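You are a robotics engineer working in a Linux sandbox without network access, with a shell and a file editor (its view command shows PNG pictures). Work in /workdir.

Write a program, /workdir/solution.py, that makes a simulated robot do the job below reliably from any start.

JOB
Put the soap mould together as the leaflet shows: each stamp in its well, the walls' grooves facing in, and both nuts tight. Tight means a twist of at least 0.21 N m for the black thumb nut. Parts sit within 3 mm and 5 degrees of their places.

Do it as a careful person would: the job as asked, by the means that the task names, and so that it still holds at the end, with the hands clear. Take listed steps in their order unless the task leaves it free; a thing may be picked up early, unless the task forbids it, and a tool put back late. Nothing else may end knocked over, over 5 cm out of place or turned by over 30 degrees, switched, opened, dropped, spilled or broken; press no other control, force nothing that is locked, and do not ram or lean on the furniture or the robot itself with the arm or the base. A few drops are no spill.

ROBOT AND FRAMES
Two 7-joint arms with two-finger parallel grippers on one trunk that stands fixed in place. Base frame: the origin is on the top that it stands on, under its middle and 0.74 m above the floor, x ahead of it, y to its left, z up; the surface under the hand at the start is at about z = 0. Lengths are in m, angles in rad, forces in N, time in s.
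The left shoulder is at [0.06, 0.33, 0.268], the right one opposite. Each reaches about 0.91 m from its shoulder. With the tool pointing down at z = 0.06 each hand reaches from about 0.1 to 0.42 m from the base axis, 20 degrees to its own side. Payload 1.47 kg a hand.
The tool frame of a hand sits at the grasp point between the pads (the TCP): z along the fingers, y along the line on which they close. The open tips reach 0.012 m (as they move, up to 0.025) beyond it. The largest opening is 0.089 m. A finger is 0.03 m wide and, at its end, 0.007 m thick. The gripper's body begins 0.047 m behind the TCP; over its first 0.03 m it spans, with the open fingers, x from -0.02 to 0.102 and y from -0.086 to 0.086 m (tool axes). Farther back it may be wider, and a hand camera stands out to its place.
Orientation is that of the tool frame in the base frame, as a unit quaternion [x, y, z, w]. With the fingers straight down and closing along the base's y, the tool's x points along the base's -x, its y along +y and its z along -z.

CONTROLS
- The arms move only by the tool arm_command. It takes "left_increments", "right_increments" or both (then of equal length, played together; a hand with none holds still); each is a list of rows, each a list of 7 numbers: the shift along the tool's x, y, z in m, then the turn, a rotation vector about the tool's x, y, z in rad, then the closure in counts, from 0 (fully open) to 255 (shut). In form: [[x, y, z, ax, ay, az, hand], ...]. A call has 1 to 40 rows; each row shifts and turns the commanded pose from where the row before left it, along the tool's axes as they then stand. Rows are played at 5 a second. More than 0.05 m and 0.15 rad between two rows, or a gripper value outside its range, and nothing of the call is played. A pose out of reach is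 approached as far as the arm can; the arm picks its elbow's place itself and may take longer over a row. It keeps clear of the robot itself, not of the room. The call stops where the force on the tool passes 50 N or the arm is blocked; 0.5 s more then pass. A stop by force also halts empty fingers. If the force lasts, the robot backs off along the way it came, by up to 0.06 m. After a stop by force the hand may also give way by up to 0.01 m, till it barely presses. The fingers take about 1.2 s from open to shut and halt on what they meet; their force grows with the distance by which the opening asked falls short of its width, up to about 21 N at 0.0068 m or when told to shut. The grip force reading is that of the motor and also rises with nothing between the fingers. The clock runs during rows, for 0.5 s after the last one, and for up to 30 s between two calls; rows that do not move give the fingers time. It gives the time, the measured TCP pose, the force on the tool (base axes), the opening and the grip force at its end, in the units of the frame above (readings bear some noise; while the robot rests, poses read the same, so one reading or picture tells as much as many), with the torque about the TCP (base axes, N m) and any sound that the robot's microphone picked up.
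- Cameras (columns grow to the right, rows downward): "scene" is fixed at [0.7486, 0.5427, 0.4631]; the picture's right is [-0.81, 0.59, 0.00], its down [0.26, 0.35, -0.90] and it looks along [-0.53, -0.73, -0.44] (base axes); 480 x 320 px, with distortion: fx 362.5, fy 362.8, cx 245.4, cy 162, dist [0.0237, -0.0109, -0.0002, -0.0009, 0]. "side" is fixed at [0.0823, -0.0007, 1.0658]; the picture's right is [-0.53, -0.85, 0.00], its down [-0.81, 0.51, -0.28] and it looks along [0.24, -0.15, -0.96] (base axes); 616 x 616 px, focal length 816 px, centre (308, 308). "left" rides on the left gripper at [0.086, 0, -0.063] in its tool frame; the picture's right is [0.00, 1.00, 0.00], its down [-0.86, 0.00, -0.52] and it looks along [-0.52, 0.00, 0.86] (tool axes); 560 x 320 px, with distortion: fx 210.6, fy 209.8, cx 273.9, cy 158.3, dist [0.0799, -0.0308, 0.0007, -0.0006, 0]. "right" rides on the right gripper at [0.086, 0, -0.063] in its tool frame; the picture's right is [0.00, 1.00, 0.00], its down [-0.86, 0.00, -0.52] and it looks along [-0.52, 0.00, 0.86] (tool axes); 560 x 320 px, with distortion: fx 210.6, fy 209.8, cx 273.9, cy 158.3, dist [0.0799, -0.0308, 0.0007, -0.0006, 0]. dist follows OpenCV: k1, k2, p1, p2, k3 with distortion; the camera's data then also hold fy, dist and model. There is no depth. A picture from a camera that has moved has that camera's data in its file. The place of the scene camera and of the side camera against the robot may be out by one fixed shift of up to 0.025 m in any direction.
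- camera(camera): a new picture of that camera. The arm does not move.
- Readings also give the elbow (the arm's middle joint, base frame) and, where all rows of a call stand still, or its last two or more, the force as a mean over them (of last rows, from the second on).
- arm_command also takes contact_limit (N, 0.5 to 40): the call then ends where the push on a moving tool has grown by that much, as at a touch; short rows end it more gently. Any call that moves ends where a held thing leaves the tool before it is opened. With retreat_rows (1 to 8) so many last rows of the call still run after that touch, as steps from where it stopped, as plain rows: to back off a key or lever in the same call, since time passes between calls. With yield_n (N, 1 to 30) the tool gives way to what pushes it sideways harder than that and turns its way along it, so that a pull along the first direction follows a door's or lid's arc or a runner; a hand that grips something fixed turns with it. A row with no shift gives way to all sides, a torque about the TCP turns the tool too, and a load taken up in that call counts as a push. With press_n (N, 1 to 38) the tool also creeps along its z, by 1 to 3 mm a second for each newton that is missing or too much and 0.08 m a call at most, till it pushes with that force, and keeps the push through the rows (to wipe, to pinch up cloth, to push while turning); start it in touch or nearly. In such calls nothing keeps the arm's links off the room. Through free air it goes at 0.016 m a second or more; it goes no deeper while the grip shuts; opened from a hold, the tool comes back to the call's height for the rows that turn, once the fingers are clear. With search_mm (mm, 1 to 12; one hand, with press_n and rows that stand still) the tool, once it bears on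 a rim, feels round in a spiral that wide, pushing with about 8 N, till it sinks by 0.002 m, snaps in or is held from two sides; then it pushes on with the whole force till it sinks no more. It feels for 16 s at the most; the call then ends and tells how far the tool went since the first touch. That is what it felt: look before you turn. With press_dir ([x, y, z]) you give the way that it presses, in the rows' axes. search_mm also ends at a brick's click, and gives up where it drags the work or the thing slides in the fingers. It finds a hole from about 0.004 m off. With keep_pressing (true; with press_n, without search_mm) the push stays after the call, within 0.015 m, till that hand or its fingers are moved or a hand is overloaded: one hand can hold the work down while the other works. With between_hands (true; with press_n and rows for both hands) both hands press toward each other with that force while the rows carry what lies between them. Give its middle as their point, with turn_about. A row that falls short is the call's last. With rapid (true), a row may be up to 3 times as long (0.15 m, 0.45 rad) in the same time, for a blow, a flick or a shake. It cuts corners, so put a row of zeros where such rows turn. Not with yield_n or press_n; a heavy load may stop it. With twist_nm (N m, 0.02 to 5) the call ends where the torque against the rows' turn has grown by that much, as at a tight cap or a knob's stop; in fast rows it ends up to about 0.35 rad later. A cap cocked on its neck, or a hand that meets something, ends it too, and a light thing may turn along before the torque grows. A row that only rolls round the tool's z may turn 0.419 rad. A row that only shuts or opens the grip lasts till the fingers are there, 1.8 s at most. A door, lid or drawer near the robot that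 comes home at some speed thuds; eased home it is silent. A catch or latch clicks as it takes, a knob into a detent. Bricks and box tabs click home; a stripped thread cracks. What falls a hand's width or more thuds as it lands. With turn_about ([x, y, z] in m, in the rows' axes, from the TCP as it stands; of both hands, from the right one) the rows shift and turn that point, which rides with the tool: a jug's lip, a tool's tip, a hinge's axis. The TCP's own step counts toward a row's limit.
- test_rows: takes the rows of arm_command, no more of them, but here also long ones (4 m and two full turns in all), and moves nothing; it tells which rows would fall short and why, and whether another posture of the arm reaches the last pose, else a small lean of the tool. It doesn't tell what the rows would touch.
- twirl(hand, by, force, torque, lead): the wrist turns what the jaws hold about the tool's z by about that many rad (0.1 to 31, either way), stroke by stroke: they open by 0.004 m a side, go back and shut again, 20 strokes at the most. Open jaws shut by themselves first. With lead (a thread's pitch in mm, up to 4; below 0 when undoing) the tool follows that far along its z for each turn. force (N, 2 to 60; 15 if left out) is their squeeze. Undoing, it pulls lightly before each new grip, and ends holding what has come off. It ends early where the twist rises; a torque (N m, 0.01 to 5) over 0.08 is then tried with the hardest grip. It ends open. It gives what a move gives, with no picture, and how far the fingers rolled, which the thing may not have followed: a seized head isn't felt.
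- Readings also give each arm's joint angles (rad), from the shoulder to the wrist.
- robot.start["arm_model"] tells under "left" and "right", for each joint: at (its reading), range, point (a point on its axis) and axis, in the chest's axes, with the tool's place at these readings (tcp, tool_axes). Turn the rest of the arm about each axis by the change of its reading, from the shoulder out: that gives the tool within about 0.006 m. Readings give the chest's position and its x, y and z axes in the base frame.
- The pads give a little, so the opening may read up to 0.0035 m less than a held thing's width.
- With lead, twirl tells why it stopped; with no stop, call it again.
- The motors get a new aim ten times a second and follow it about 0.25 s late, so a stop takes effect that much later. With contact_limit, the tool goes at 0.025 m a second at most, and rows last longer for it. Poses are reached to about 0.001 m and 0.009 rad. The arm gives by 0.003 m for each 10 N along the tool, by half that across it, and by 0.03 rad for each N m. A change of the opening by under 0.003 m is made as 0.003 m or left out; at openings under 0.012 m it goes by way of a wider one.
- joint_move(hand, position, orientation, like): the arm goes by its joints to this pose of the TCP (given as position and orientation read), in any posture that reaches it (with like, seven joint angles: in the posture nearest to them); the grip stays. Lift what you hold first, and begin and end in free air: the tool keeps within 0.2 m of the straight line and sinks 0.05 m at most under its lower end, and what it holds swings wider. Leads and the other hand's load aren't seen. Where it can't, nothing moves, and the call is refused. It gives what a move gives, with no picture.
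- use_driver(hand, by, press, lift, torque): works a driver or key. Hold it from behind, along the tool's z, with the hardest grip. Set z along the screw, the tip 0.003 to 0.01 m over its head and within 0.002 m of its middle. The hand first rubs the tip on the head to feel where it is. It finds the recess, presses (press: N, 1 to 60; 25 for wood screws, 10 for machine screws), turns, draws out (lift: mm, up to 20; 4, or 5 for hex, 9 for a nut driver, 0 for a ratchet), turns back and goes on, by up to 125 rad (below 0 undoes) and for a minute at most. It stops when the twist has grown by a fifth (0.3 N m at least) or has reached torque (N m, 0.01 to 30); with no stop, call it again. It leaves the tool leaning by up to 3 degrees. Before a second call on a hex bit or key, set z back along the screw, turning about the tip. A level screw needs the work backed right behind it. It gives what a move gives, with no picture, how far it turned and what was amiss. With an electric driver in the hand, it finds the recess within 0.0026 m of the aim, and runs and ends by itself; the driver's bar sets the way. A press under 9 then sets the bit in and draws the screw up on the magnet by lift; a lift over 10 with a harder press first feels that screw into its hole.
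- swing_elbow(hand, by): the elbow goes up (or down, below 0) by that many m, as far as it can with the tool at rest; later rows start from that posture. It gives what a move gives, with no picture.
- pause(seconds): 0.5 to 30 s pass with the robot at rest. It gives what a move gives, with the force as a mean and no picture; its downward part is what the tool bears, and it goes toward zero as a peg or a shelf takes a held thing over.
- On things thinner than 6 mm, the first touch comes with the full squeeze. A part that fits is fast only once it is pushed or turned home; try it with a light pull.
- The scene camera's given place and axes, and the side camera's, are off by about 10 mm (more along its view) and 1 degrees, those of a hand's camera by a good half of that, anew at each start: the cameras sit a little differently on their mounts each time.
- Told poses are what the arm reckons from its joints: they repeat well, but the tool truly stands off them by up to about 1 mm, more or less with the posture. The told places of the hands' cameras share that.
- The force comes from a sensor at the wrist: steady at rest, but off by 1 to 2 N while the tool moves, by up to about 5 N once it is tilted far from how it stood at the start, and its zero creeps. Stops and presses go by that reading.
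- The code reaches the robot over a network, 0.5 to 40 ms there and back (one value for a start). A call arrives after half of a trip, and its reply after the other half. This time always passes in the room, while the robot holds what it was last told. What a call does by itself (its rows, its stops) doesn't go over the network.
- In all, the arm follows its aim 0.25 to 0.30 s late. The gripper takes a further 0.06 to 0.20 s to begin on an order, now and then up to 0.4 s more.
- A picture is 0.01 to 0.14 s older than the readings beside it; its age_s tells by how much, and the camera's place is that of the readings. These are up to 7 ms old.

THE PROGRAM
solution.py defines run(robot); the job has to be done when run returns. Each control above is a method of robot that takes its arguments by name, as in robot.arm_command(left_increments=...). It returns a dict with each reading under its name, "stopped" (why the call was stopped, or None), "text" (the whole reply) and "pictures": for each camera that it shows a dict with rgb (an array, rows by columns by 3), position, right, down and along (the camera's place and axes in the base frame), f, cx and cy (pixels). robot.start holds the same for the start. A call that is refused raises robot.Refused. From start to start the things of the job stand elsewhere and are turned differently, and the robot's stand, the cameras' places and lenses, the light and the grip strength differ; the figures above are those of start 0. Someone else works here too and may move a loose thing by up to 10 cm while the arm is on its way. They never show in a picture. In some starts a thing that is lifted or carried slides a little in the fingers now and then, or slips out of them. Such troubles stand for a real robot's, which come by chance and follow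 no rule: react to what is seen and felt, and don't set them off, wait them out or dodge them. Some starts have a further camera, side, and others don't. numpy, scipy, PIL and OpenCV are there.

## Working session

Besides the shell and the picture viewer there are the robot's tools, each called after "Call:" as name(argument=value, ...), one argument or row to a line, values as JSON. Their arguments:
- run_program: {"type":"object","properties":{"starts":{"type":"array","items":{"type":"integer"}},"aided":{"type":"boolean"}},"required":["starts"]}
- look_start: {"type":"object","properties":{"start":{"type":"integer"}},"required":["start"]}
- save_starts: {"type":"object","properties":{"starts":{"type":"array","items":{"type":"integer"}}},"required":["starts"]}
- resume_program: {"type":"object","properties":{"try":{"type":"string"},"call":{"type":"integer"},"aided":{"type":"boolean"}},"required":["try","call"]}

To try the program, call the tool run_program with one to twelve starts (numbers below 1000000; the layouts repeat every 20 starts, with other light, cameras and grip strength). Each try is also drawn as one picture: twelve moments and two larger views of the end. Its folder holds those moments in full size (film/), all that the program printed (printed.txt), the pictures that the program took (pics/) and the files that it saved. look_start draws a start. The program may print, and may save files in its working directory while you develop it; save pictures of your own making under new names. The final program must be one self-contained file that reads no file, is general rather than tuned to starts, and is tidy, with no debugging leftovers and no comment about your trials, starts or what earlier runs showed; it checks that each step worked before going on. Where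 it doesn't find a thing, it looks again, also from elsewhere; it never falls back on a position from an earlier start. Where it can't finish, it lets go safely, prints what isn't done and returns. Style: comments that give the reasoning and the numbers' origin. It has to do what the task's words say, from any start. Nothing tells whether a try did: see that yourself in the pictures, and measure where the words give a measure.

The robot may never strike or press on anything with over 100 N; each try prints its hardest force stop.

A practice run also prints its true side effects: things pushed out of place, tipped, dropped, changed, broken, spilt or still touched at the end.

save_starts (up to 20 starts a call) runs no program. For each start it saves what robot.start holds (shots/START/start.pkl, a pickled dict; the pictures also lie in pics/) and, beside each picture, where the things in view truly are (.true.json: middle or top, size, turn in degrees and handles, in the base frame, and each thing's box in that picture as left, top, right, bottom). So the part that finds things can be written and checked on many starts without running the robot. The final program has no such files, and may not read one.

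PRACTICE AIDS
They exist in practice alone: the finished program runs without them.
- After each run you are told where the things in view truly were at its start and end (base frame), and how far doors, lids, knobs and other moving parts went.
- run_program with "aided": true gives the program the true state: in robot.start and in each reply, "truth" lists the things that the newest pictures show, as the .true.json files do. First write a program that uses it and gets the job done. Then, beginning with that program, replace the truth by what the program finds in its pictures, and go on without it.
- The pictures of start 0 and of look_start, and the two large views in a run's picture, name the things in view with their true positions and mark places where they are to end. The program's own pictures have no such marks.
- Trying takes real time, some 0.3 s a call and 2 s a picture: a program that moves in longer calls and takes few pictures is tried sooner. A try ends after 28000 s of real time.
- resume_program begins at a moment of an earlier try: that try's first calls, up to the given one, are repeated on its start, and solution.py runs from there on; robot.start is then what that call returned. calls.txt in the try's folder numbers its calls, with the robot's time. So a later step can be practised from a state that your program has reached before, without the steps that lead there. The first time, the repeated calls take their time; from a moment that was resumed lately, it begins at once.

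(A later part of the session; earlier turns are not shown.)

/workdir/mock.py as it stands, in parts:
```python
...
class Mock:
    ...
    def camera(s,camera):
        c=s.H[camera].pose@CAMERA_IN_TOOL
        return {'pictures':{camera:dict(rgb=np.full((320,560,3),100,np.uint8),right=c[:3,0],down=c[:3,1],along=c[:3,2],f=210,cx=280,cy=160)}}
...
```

Call:
resume_program(
  try="030_start214",
  call=689,
  aided=true,
)

```text
start 214: the program ran to its end; ended at 990 s after 3 calls; force stops 0; side effects: none; picture: runs/032_start214/film.png
truly, at the start (base frame, m): soap mould base middle [0.337, -0.185, 0.047], turned 179.0 degrees; long wall middle [0.263, 0.074, 0.028], turned 179.0 degrees; short wall middle [0.467, 0.276, 0.028], turned 99.0 degrees; cross divider middle [0.438, 0.262, 0.028], turned -90.0 degrees; long wall middle [0.282, 0.195, 0.028], turned 90.0 degrees; short wall middle [0.386, 0.131, 0.028], turned 90.0 degrees; cross divider middle [0.438, 0.128, 0.028], turned -90.0 degrees; long divider middle [0.334, 0.195, 0.028], turned -90.0 degrees; lavender stamp middle [0.307, -0.316, 0.015], turned -90.0 degrees; lavender stamp middle [0.292, -0.382, 0.015], turned 89.0 degrees; pine stamp middle [0.379, -0.316, 0.015], turned -90.0 degrees; pine stamp middle [0.379, -0.386, 0.015], turned -90.0 degrees; honey stamp middle [0.512, -0.36, 0.012], turned 90.0 degrees; honey stamp middle [0.433, -0.4, 0.015], turned -152.0 degrees; clamp bar middle [0.263, -0.48, 0.013], turned -3.0 degrees; black thumb nut middle [0.235, -0.316, 0.017], turned -90.0 degrees
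truly, at the end (base frame, m): soap mould base middle [0.337, -0.184, 0.047], turned 179.0 degrees; long wall middle [0.338, -0.127, 0.053], turned 179.0 degrees; short wall middle [0.434, -0.185, 0.053], turned 89.0 degrees; cross divider middle [0.368, -0.184, 0.053], turned -91.0 degrees; long wall middle [0.337, -0.241, 0.053], turned -1.0 degrees; short wall middle [0.241, -0.182, 0.053], turned -91.0 degrees; cross divider middle [0.306, -0.183, 0.053], turned -91.0 degrees; long divider middle [0.337, -0.184, 0.053], turned -1.0 degrees; lavender stamp middle [0.276, -0.156, 0.035], turned -136.0 degrees; lavender stamp middle [0.275, -0.21, 0.035], turned 88.0 degrees; pine stamp middle [0.338, -0.157, 0.035], turned -61.0 degrees; pine stamp middle [0.337, -0.211, 0.035], turned -31.0 degrees; honey stamp middle [0.399, -0.211, 0.035], turned 31.0 degrees; honey stamp middle [0.4, -0.157, 0.035], turned -168.0 degrees; clamp bar middle [0.337, -0.184, 0.079], turned -1.0 degrees; black thumb nut middle [0.27, -0.309, 0.017], turned -174.0 degrees
{'stopped': None, 't': 989.9, 'right_position': [0.2982, -0.2032, 0.1983], 'right_orientation': [0.806, 0.591, -0.003, -0.035], 'right_ft_force': [0.0, -1.9, 0.0], 'right_wrist_torque': [0.27, 0.02, -0.02], 'right_opening': 0.0888, 'right_finger_force': 0.1, 'right_joint angles': [0.431, -0.677, 0.005, 2.709, 0.079, 1.131, -0.866], 'right_elbow': [-0.0701, -0.3889, 0.5289]}
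t: 989.9
left_position: [0.2696, 0.4402, 0.3598]
left_orientation: [1.0, 0.001, 0.0, -0.002]
left_ft_force: [-0.4, 0.3, 0.6]
left_wrist_torque: [-0.04, -0.05, 0.0]
left_opening: 0.0884
left_finger_force: 0.1
left_joint angles: [-0.492, -0.813, 0.007, 2.321, 0.002, 1.632, -0.485]
left_elbow: [-0.096, 0.2458, 0.508]
right_position: [0.2982, -0.2032, 0.1983]
right_orientation: [0.806, 0.591, -0.003, -0.035]
right_ft_force: [0.0, -1.9, 0.0]
right_wrist_torque: [0.27, 0.02, -0.02]
right_opening: 0.0888
right_finger_force: 0.1
right_joint angles: [0.431, -0.677, 0.005, 2.709, 0.079, 1.131, -0.866]
right_elbow: [-0.0701, -0.3889, 0.5289]
chest position: [0.0001, 0.0001, 0.2679]
chest axes: [[1.0, 0.0, 0.0], [0.0, 1.0, 0.0], [0.0, 0.0, 1.0]]
head pan, tilt: [-0.269, 1.049]
scene [('clamp bar', [0.337, -0.184, 0.079], -1.0, 0), ('black thumb nut', [0.27, -0.309, 0.017], -174.0, 180)]
side [('clamp bar', [0.337, -0.184, 0.079], -1.0, 0), ('black thumb nut', [0.27, -0.309, 0.017], -174.0, 180)]
right [('clamp bar', [0.337, -0.184, 0.079], -1.0, 0), ('black thumb nut', [0.27, -0.309, 0.017], -174.0, 180)]
```

```bash
cd /workdir && python - <<'E'
import glob,os
d='runs/030_start214'
P=sorted(int(os.path.basename(f).split('_')[0]) for f in glob.glob(d+'/pics/*.png') if not os.path.basename(f).startswith('000'))
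L=[l.split() for l in open(d+'/calls.txt')]
C=[l for l in L if l[3]=='camera']
print(len(P),len(C))
m=dict(zip(P,C))
for p in (676,682,684,693,695): print(p,m[p])
a=int(m[682][0])
for l in L[a-6:a+16]: print(' '.join(l))
E
```

```text
290 290
676 ['627', '894.6', 's', 'camera']
682 ['633', '900.3', 's', 'camera']
684 ['635', '901.8', 's', 'camera']
693 ['644', '913.6', 's', 'camera']
695 ['646', '915.3', 's', 'camera']
628 897.0 s arm_command
629 897.7 s arm_command
630 898.9 s joint_move
631 898.9 s test_rows
632 900.3 s arm_command
633 900.3 s camera
634 901.8 s arm_command
635 901.8 s camera
636 902.7 s arm_command
637 904.9 s arm_command
638 906.2 s arm_command
639 908.0 s arm_command
640 909.3 s arm_command
641 911.2 s joint_move
642 912.6 s joint_move
643 913.6 s arm_command
644 913.6 s camera
645 915.3 s arm_command
646 915.3 s camera
647 921.7 s arm_command
648 921.7 s camera
649 926.3 s arm_command
```

Call:
resume_program(
  try="030_start214",
  call=640,
  aided=true,
)

```text
start 214: the program ran to its end; ended at 909 s after 3 calls; force stops 0; side effects: sm bar is still touched; picture: runs/033_start214/film.png
truly, at the start (base frame, m): soap mould base middle [0.337, -0.185, 0.047], turned 179.0 degrees; long wall middle [0.263, 0.074, 0.028], turned 179.0 degrees; short wall middle [0.467, 0.276, 0.028], turned 99.0 degrees; cross divider middle [0.438, 0.262, 0.028], turned -90.0 degrees; long wall middle [0.282, 0.195, 0.028], turned 90.0 degrees; short wall middle [0.386, 0.131, 0.028], turned 90.0 degrees; cross divider middle [0.438, 0.128, 0.028], turned -90.0 degrees; long divider middle [0.334, 0.195, 0.028], turned -90.0 degrees; lavender stamp middle [0.307, -0.316, 0.015], turned -90.0 degrees; lavender stamp middle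 [0.292, -0.382, 0.015], turned 89.0 degrees; pine stamp middle [0.379, -0.316, 0.015], turned -90.0 degrees; pine stamp middle [0.379, -0.386, 0.015], turned -90.0 degrees; honey stamp middle [0.512, -0.36, 0.012], turned 90.0 degrees; honey stamp middle [0.433, -0.4, 0.015], turned -152.0 degrees; clamp bar middle [0.263, -0.48, 0.013], turned -3.0 degrees; black thumb nut middle [0.235, -0.316, 0.017], turned -90.0 degrees
truly, at the end (base frame, m): soap mould base middle [0.337, -0.184, 0.047], turned 179.0 degrees; long wall middle [0.338, -0.127, 0.053], turned 179.0 degrees; short wall middle [0.434, -0.185, 0.053], turned 89.0 degrees; cross divider middle [0.368, -0.184, 0.053], turned -91.0 degrees; long wall middle [0.337, -0.241, 0.053], turned -1.0 degrees; short wall middle [0.241, -0.182, 0.053], turned -91.0 degrees; cross divider middle [0.306, -0.183, 0.053], turned -91.0 degrees; long divider middle [0.337, -0.184, 0.053], turned -1.0 degrees; lavender stamp middle [0.276, -0.156, 0.035], turned -136.0 degrees; lavender stamp middle [0.275, -0.21, 0.035], turned 88.0 degrees; pine stamp middle [0.338, -0.157, 0.035], turned -61.0 degrees; pine stamp middle [0.337, -0.211, 0.035], turned -31.0 degrees; honey stamp middle [0.399, -0.211, 0.035], turned 31.0 degrees; honey stamp middle [0.4, -0.157, 0.035], turned -168.0 degrees; clamp bar middle [0.262, -0.481, 0.139], turned -3.0 degrees; black thumb nut middle [0.27, -0.309, 0.017], turned -174.0 degrees
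{'stopped': None, 't': 909.3, 'right_position': [0.2486, -0.4878, 0.1601], 'right_orientation': [0.984, -0.022, -0.007, -0.177], 'right_ft_force': [0.2, -1.4, -1.6], 'right_wrist_torque': [0.18, 0.07, 0.03], 'right_opening': 0.0144, 'right_finger_force': 27.1, 'right_joint angles': [-0.876, -0.469, -0.014, 2.67, 0.225, 1.232, -0.948], 'right_elbow': [0.0049, -0.2649, 0.5529], "right joints allow a turn about the tool's z of": [5.236, -3.491]}
t: 909.3
left_position: [0.2696, 0.4402, 0.3598]
left_orientation: [1.0, 0.001, 0.0, -0.002]
left_ft_force: [-0.5, 0.3, 0.5]
left_wrist_torque: [-0.05, -0.07, 0.01]
left_opening: 0.0884
left_finger_force: 0.1
left_joint angles: [-0.492, -0.813, 0.007, 2.321, 0.002, 1.632, -0.485]
left_elbow: [-0.096, 0.2458, 0.508]
right_position: [0.2486, -0.4878, 0.1601]
right_orientation: [0.984, -0.022, -0.007, -0.177]
right_ft_force: [0.2, -1.4, -1.6]
right_wrist_torque: [0.18, 0.07, 0.03]
right_opening: 0.0144
right_finger_force: 27.1
right_joint angles: [-0.876, -0.469, -0.014, 2.67, 0.225, 1.232, -0.948]
right_elbow: [0.0049, -0.2649, 0.5529]
right joints allow a turn about the tool's z of: [5.236, -3.491]
chest position: [0.0001, 0.0001, 0.2679]
chest axes: [[1.0, 0.0, 0.0], [0.0, 1.0, 0.0], [0.0, 0.0, 1.0]]
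head pan, tilt: [-0.269, 1.049]
scene [('clamp bar', [0.262, -0.481, 0.139], -3.0, 18), ('black thumb nut', [0.27, -0.309, 0.017], -174.0, 180)]
side [('clamp bar', [0.262, -0.481, 0.139], -3.0, 18), ('black thumb nut', [0.27, -0.309, 0.017], -174.0, 180)]
right [('clamp bar', [0.262, -0.481, 0.139], -3.0, 18), ('black thumb nut', [0.27, -0.309, 0.017], -174.0, 180)]
```

Call:
resume_program(
  try="030_start214",
  call=638,
  aided=true,
)

```text
start 214: the program ran to its end; ended at 906 s after 3 calls; force stops 0; side effects: sm bar is still touched; picture: runs/034_start214/film.png
truly, at the start (base frame, m): soap mould base middle [0.337, -0.185, 0.047], turned 179.0 degrees; long wall middle [0.263, 0.074, 0.028], turned 179.0 degrees; short wall middle [0.467, 0.276, 0.028], turned 99.0 degrees; cross divider middle [0.438, 0.262, 0.028], turned -90.0 degrees; long wall middle [0.282, 0.195, 0.028], turned 90.0 degrees; short wall middle [0.386, 0.131, 0.028], turned 90.0 degrees; cross divider middle [0.438, 0.128, 0.028], turned -90.0 degrees; long divider middle [0.334, 0.195, 0.028], turned -90.0 degrees; lavender stamp middle [0.307, -0.316, 0.015], turned -90.0 degrees; lavender stamp middle [0.292, -0.382, 0.015], turned 89.0 degrees; pine stamp middle [0.379, -0.316, 0.015], turned -90.0 degrees; pine stamp middle [0.379, -0.386, 0.015], turned -90.0 degrees; honey stamp middle [0.512, -0.36, 0.012], turned 90.0 degrees; honey stamp middle [0.433, -0.4, 0.015], turned -152.0 degrees; clamp bar middle [0.263, -0.48, 0.013], turned -3.0 degrees; black thumb nut middle [0.235, -0.316, 0.017], turned -90.0 degrees
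truly, at the end (base frame, m): soap mould base middle [0.337, -0.185, 0.047], turned 179.0 degrees; long wall middle [0.338, -0.128, 0.053], turned 179.0 degrees; short wall middle [0.433, -0.187, 0.053], turned 89.0 degrees; cross divider middle [0.368, -0.186, 0.053], turned -91.0 degrees; long wall middle [0.336, -0.242, 0.053], turned -1.0 degrees; short wall middle [0.241, -0.183, 0.053], turned -91.0 degrees; cross divider middle [0.306, -0.184, 0.053], turned -91.0 degrees; long divider middle [0.337, -0.185, 0.053], turned -2.0 degrees; lavender stamp middle [0.276, -0.157, 0.035], turned -136.0 degrees; lavender stamp middle [0.275, -0.211, 0.035], turned 88.0 degrees; pine stamp middle [0.338, -0.158, 0.035], turned -61.0 degrees; pine stamp middle [0.338, -0.212, 0.035], turned -31.0 degrees; honey stamp middle [0.399, -0.213, 0.035], turned 32.0 degrees; honey stamp middle [0.4, -0.159, 0.035], turned -168.0 degrees; clamp bar middle [0.263, -0.48, 0.013], turned -3.0 degrees; black thumb nut middle [0.235, -0.316, 0.017], turned -90.0 degrees
{'stopped': None, 't': 906.2, 'right_position': [0.2491, -0.4881, 0.0354], 'right_orientation': [0.984, -0.025, -0.009, -0.178], 'right_ft_force': [0.1, -1.7, 0.5], 'right_mean force': [0.2, -1.3, 0.12], 'right_wrist_torque': [0.17, 0.19, 0.06], 'right_opening': 0.014, 'right_finger_force': 26.8, 'right_joint angles': [-0.824, -0.108, -0.026, 2.796, 0.328, 0.759, -1.075], 'right_elbow': [0.073, -0.346, 0.5649], "right joints allow a turn about the tool's z of": [4.189, -1.92]}
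t: 906.2
left_position: [0.2696, 0.4402, 0.3598]
left_orientation: [1.0, 0.001, 0.0, -0.002]
left_ft_force: [-0.4, 0.2, 0.5]
left_mean force: [-0.39, 0.25, 0.5]
left_wrist_torque: [-0.03, -0.06, 0.01]
left_opening: 0.0884
left_finger_force: 0.0
left_joint angles: [-0.492, -0.813, 0.007, 2.321, 0.002, 1.632, -0.485]
left_elbow: [-0.0962, 0.2459, 0.508]
right_position: [0.2491, -0.4881, 0.0354]
right_orientation: [0.984, -0.025, -0.009, -0.178]
right_ft_force: [0.1, -1.7, 0.5]
right_mean force: [0.2, -1.3, 0.12]
right_wrist_torque: [0.17, 0.19, 0.06]
right_opening: 0.014
right_finger_force: 26.8
right_joint angles: [-0.824, -0.108, -0.026, 2.796, 0.328, 0.759, -1.075]
right_elbow: [0.073, -0.346, 0.5649]
right joints allow a turn about the tool's z of: [4.189, -1.92]
chest position: [0.0001, 0.0001, 0.2679]
chest axes: [[1.0, 0.0, 0.0], [0.0, 1.0, 0.0], [0.0, 0.0, 1.0]]
head pan, tilt: [-0
scene [('clamp bar', [0.263, -0.48, 0.013], -3.0, 23), ('black thumb nut', [0.235, -0.316, 0.017], -90.0, 0)]
side [('clamp bar', [0.263, -0.48, 0.013], -3.0, 23), ('black thumb nut', [0.235, -0.316, 0.017], -90.0, 0)]
right [('clamp bar', [0.263, -0.48, 0.013], -3.0, 23), ('black thumb nut', [0.235, -0.316, 0.017], -90.0, 0)]
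```

```bash
cd /workdir && ls runs/033_start214/pics runs/034_start214/pics; python - <<'E'
import cv2,glob,numpy as np
ims=[]
for r in ('034','033'):
    s=cv2.imread(sorted(glob.glob(f'runs/{r}_start214/pics/*side.png'))[-1]); h=cv2.imread(sorted(glob.glob(f'runs/{r}_start214/pics/*right.png'))[-1]); c=cv2.imread(sorted(glob.glob(f'runs/{r}_start214/pics/*scene.png'))[-1])
    ims.append(np.hstack([cv2.resize(s,(400,400)),cv2.resize(h,(700,400)),cv2.resize(c,(600,400))]))
cv2.imwrite('v/a.png',np.vstack(ims))
E
```

```text
runs/033_start214/pics:
691_scene.json
691_scene.png
692_side.json
692_side.png
693_right.json
693_right.png

runs/034_start214/pics:
689_scene.json
689_scene.png
690_side.json
690_side.png
691_right.json
691_right.png
```

View /workdir/v/a.png

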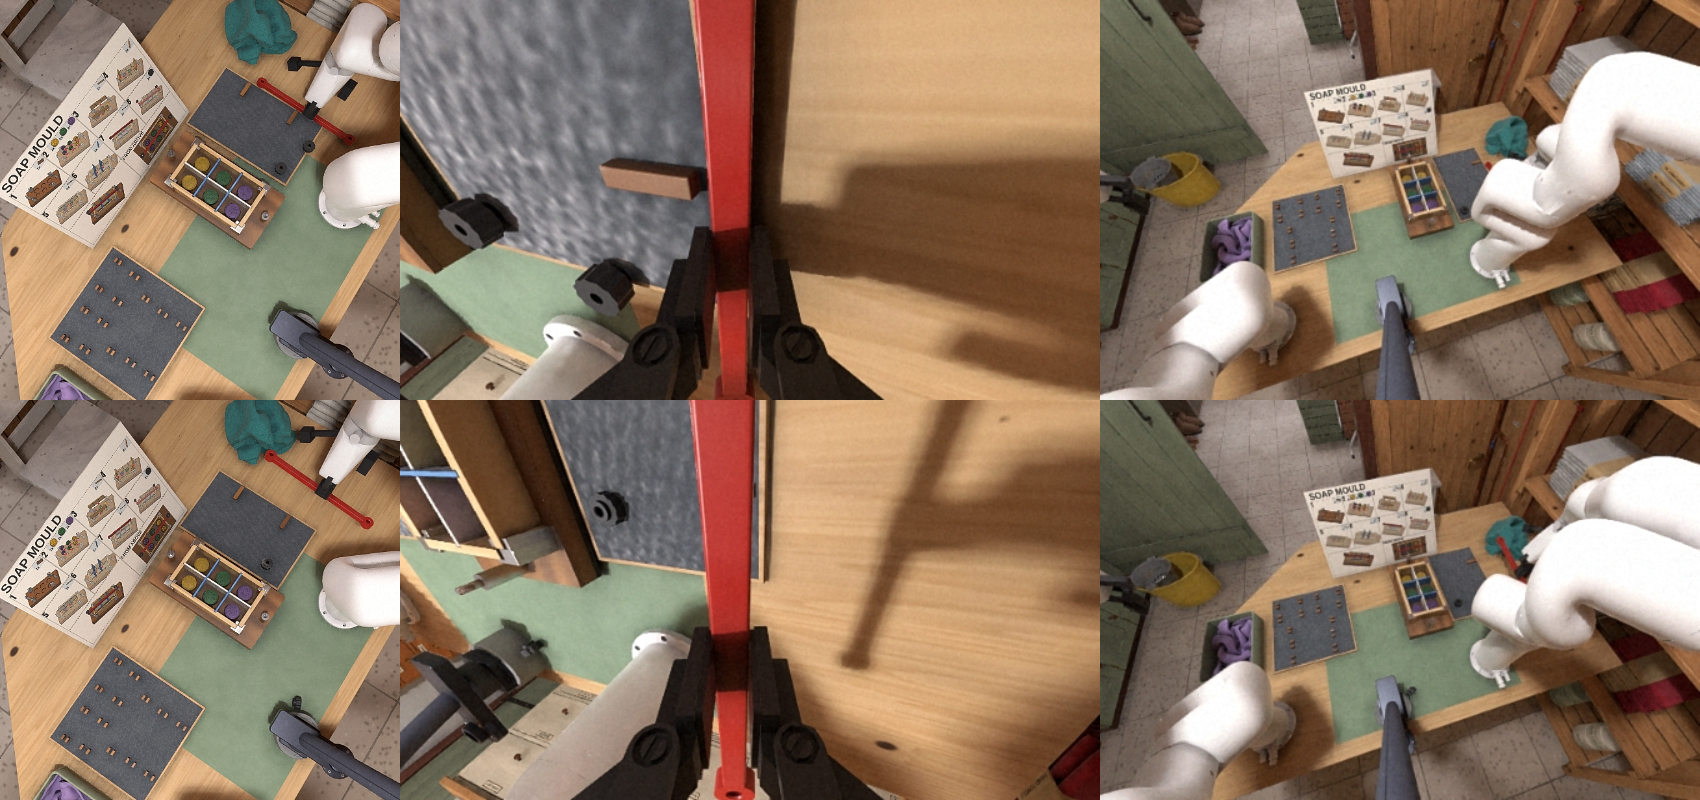

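```bash
cd /workdir && cat > solution.py <<'E'
def run(robot):
    s=robot.start
    print({k:v for k,v in s.items() if not k.startswith(('left','chest')) and k not in('text','pictures','truth','arm_model')})
    r=robot.camera(camera='side'); robot.camera(camera='right')
    print([(t['name'],t['centre'],t['yaw'],t['tilt']) for t in r.get('truth',[]) if 'nut' in t['name'] or 'bar' in t['name']])
E
```

```text
(no output)
```

Call:
resume_program(
  try="030_start214",
  call=639,
  aided=true,
)

```text
start 214: the program ran to its end; ended at 908 s after 2 calls; force stops 0; side effects: sm bar is still touched; picture: runs/035_start214/film.png
truly, at the start (base frame, m): soap mould base middle [0.337, -0.185, 0.047], turned 179.0 degrees; long wall middle [0.263, 0.074, 0.028], turned 179.0 degrees; short wall middle [0.467, 0.276, 0.028], turned 99.0 degrees; cross divider middle [0.438, 0.262, 0.028], turned -90.0 degrees; long wall middle [0.282, 0.195, 0.028], turned 90.0 degrees; short wall middle [0.386, 0.131, 0.028], turned 90.0 degrees; cross divider middle [0.438, 0.128, 0.028], turned -90.0 degrees; long divider middle [0.334, 0.195, 0.028], turned -90.0 degrees; lavender stamp middle [0.307, -0.316, 0.015], turned -90.0 degrees; lavender stamp middle [0.292, -0.382, 0.015], turned 89.0 degrees; pine stamp middle [0.379, -0.316, 0.015], turned -90.0 degrees; pine stamp middle [0.379, -0.386, 0.015], turned -90.0 degrees; honey stamp middle [0.512, -0.36, 0.012], turned 90.0 degrees; honey stamp middle [0.433, -0.4, 0.015], turned -152.0 degrees; clamp bar middle [0.263, -0.48, 0.013], turned -3.0 degrees; black thumb nut middle [0.235, -0.316, 0.017], turned -90.0 degrees
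truly, at the end (base frame, m): soap mould base middle [0.337, -0.184, 0.047], turned 179.0 degrees; long wall middle [0.338, -0.127, 0.053], turned 179.0 degrees; short wall middle [0.434, -0.185, 0.053], turned 89.0 degrees; cross divider middle [0.368, -0.184, 0.053], turned -91.0 degrees; long wall middle [0.337, -0.241, 0.053], turned -1.0 degrees; short wall middle [0.241, -0.182, 0.053], turned -91.0 degrees; cross divider middle [0.306, -0.183, 0.053], turned -91.0 degrees; long divider middle [0.337, -0.184, 0.053], turned -1.0 degrees; lavender stamp middle [0.276, -0.156, 0.035], turned -136.0 degrees; lavender stamp middle [0.275, -0.21, 0.035], turned 88.0 degrees; pine stamp middle [0.338, -0.157, 0.035], turned -61.0 degrees; pine stamp middle [0.337, -0.211, 0.035], turned -31.0 degrees; honey stamp middle [0.399, -0.211, 0.035], turned 31.0 degrees; honey stamp middle [0.4, -0.157, 0.035], turned -168.0 degrees; clamp bar middle [0.262, -0.481, 0.044], turned -3.0 degrees; black thumb nut middle [0.27, -0.309, 0.017], turned -174.0 degrees
{'stopped': None, 't': 908.0, 'right_position': [0.249, -0.4886, 0.0654], 'right_orientation': [0.984, -0.022, -0.007, -0.177], 'right_ft_force': [0.3, -1.3, -1.7], 'right_wrist_torque': [0.18, 0.08, 0.04], 'right_opening': 0.0144, 'right_finger_force': 27.1, 'right_joint angles': [-0.833, -0.22, -0.031, 2.786, 0.284, 0.874, -1.033], 'right_elbow': [0.0499, -0.3219, 0.5649], "right joints allow a turn about the tool's z of": [4.189, -2.094], 'head pan, tilt': [-0.269, 1.049]}
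[('clamp bar', [0.262, -0.481, 0.044], -3.0, 18), ('black thumb nut', [0.27, -0.309, 0.017], -174.0, 180)]
```

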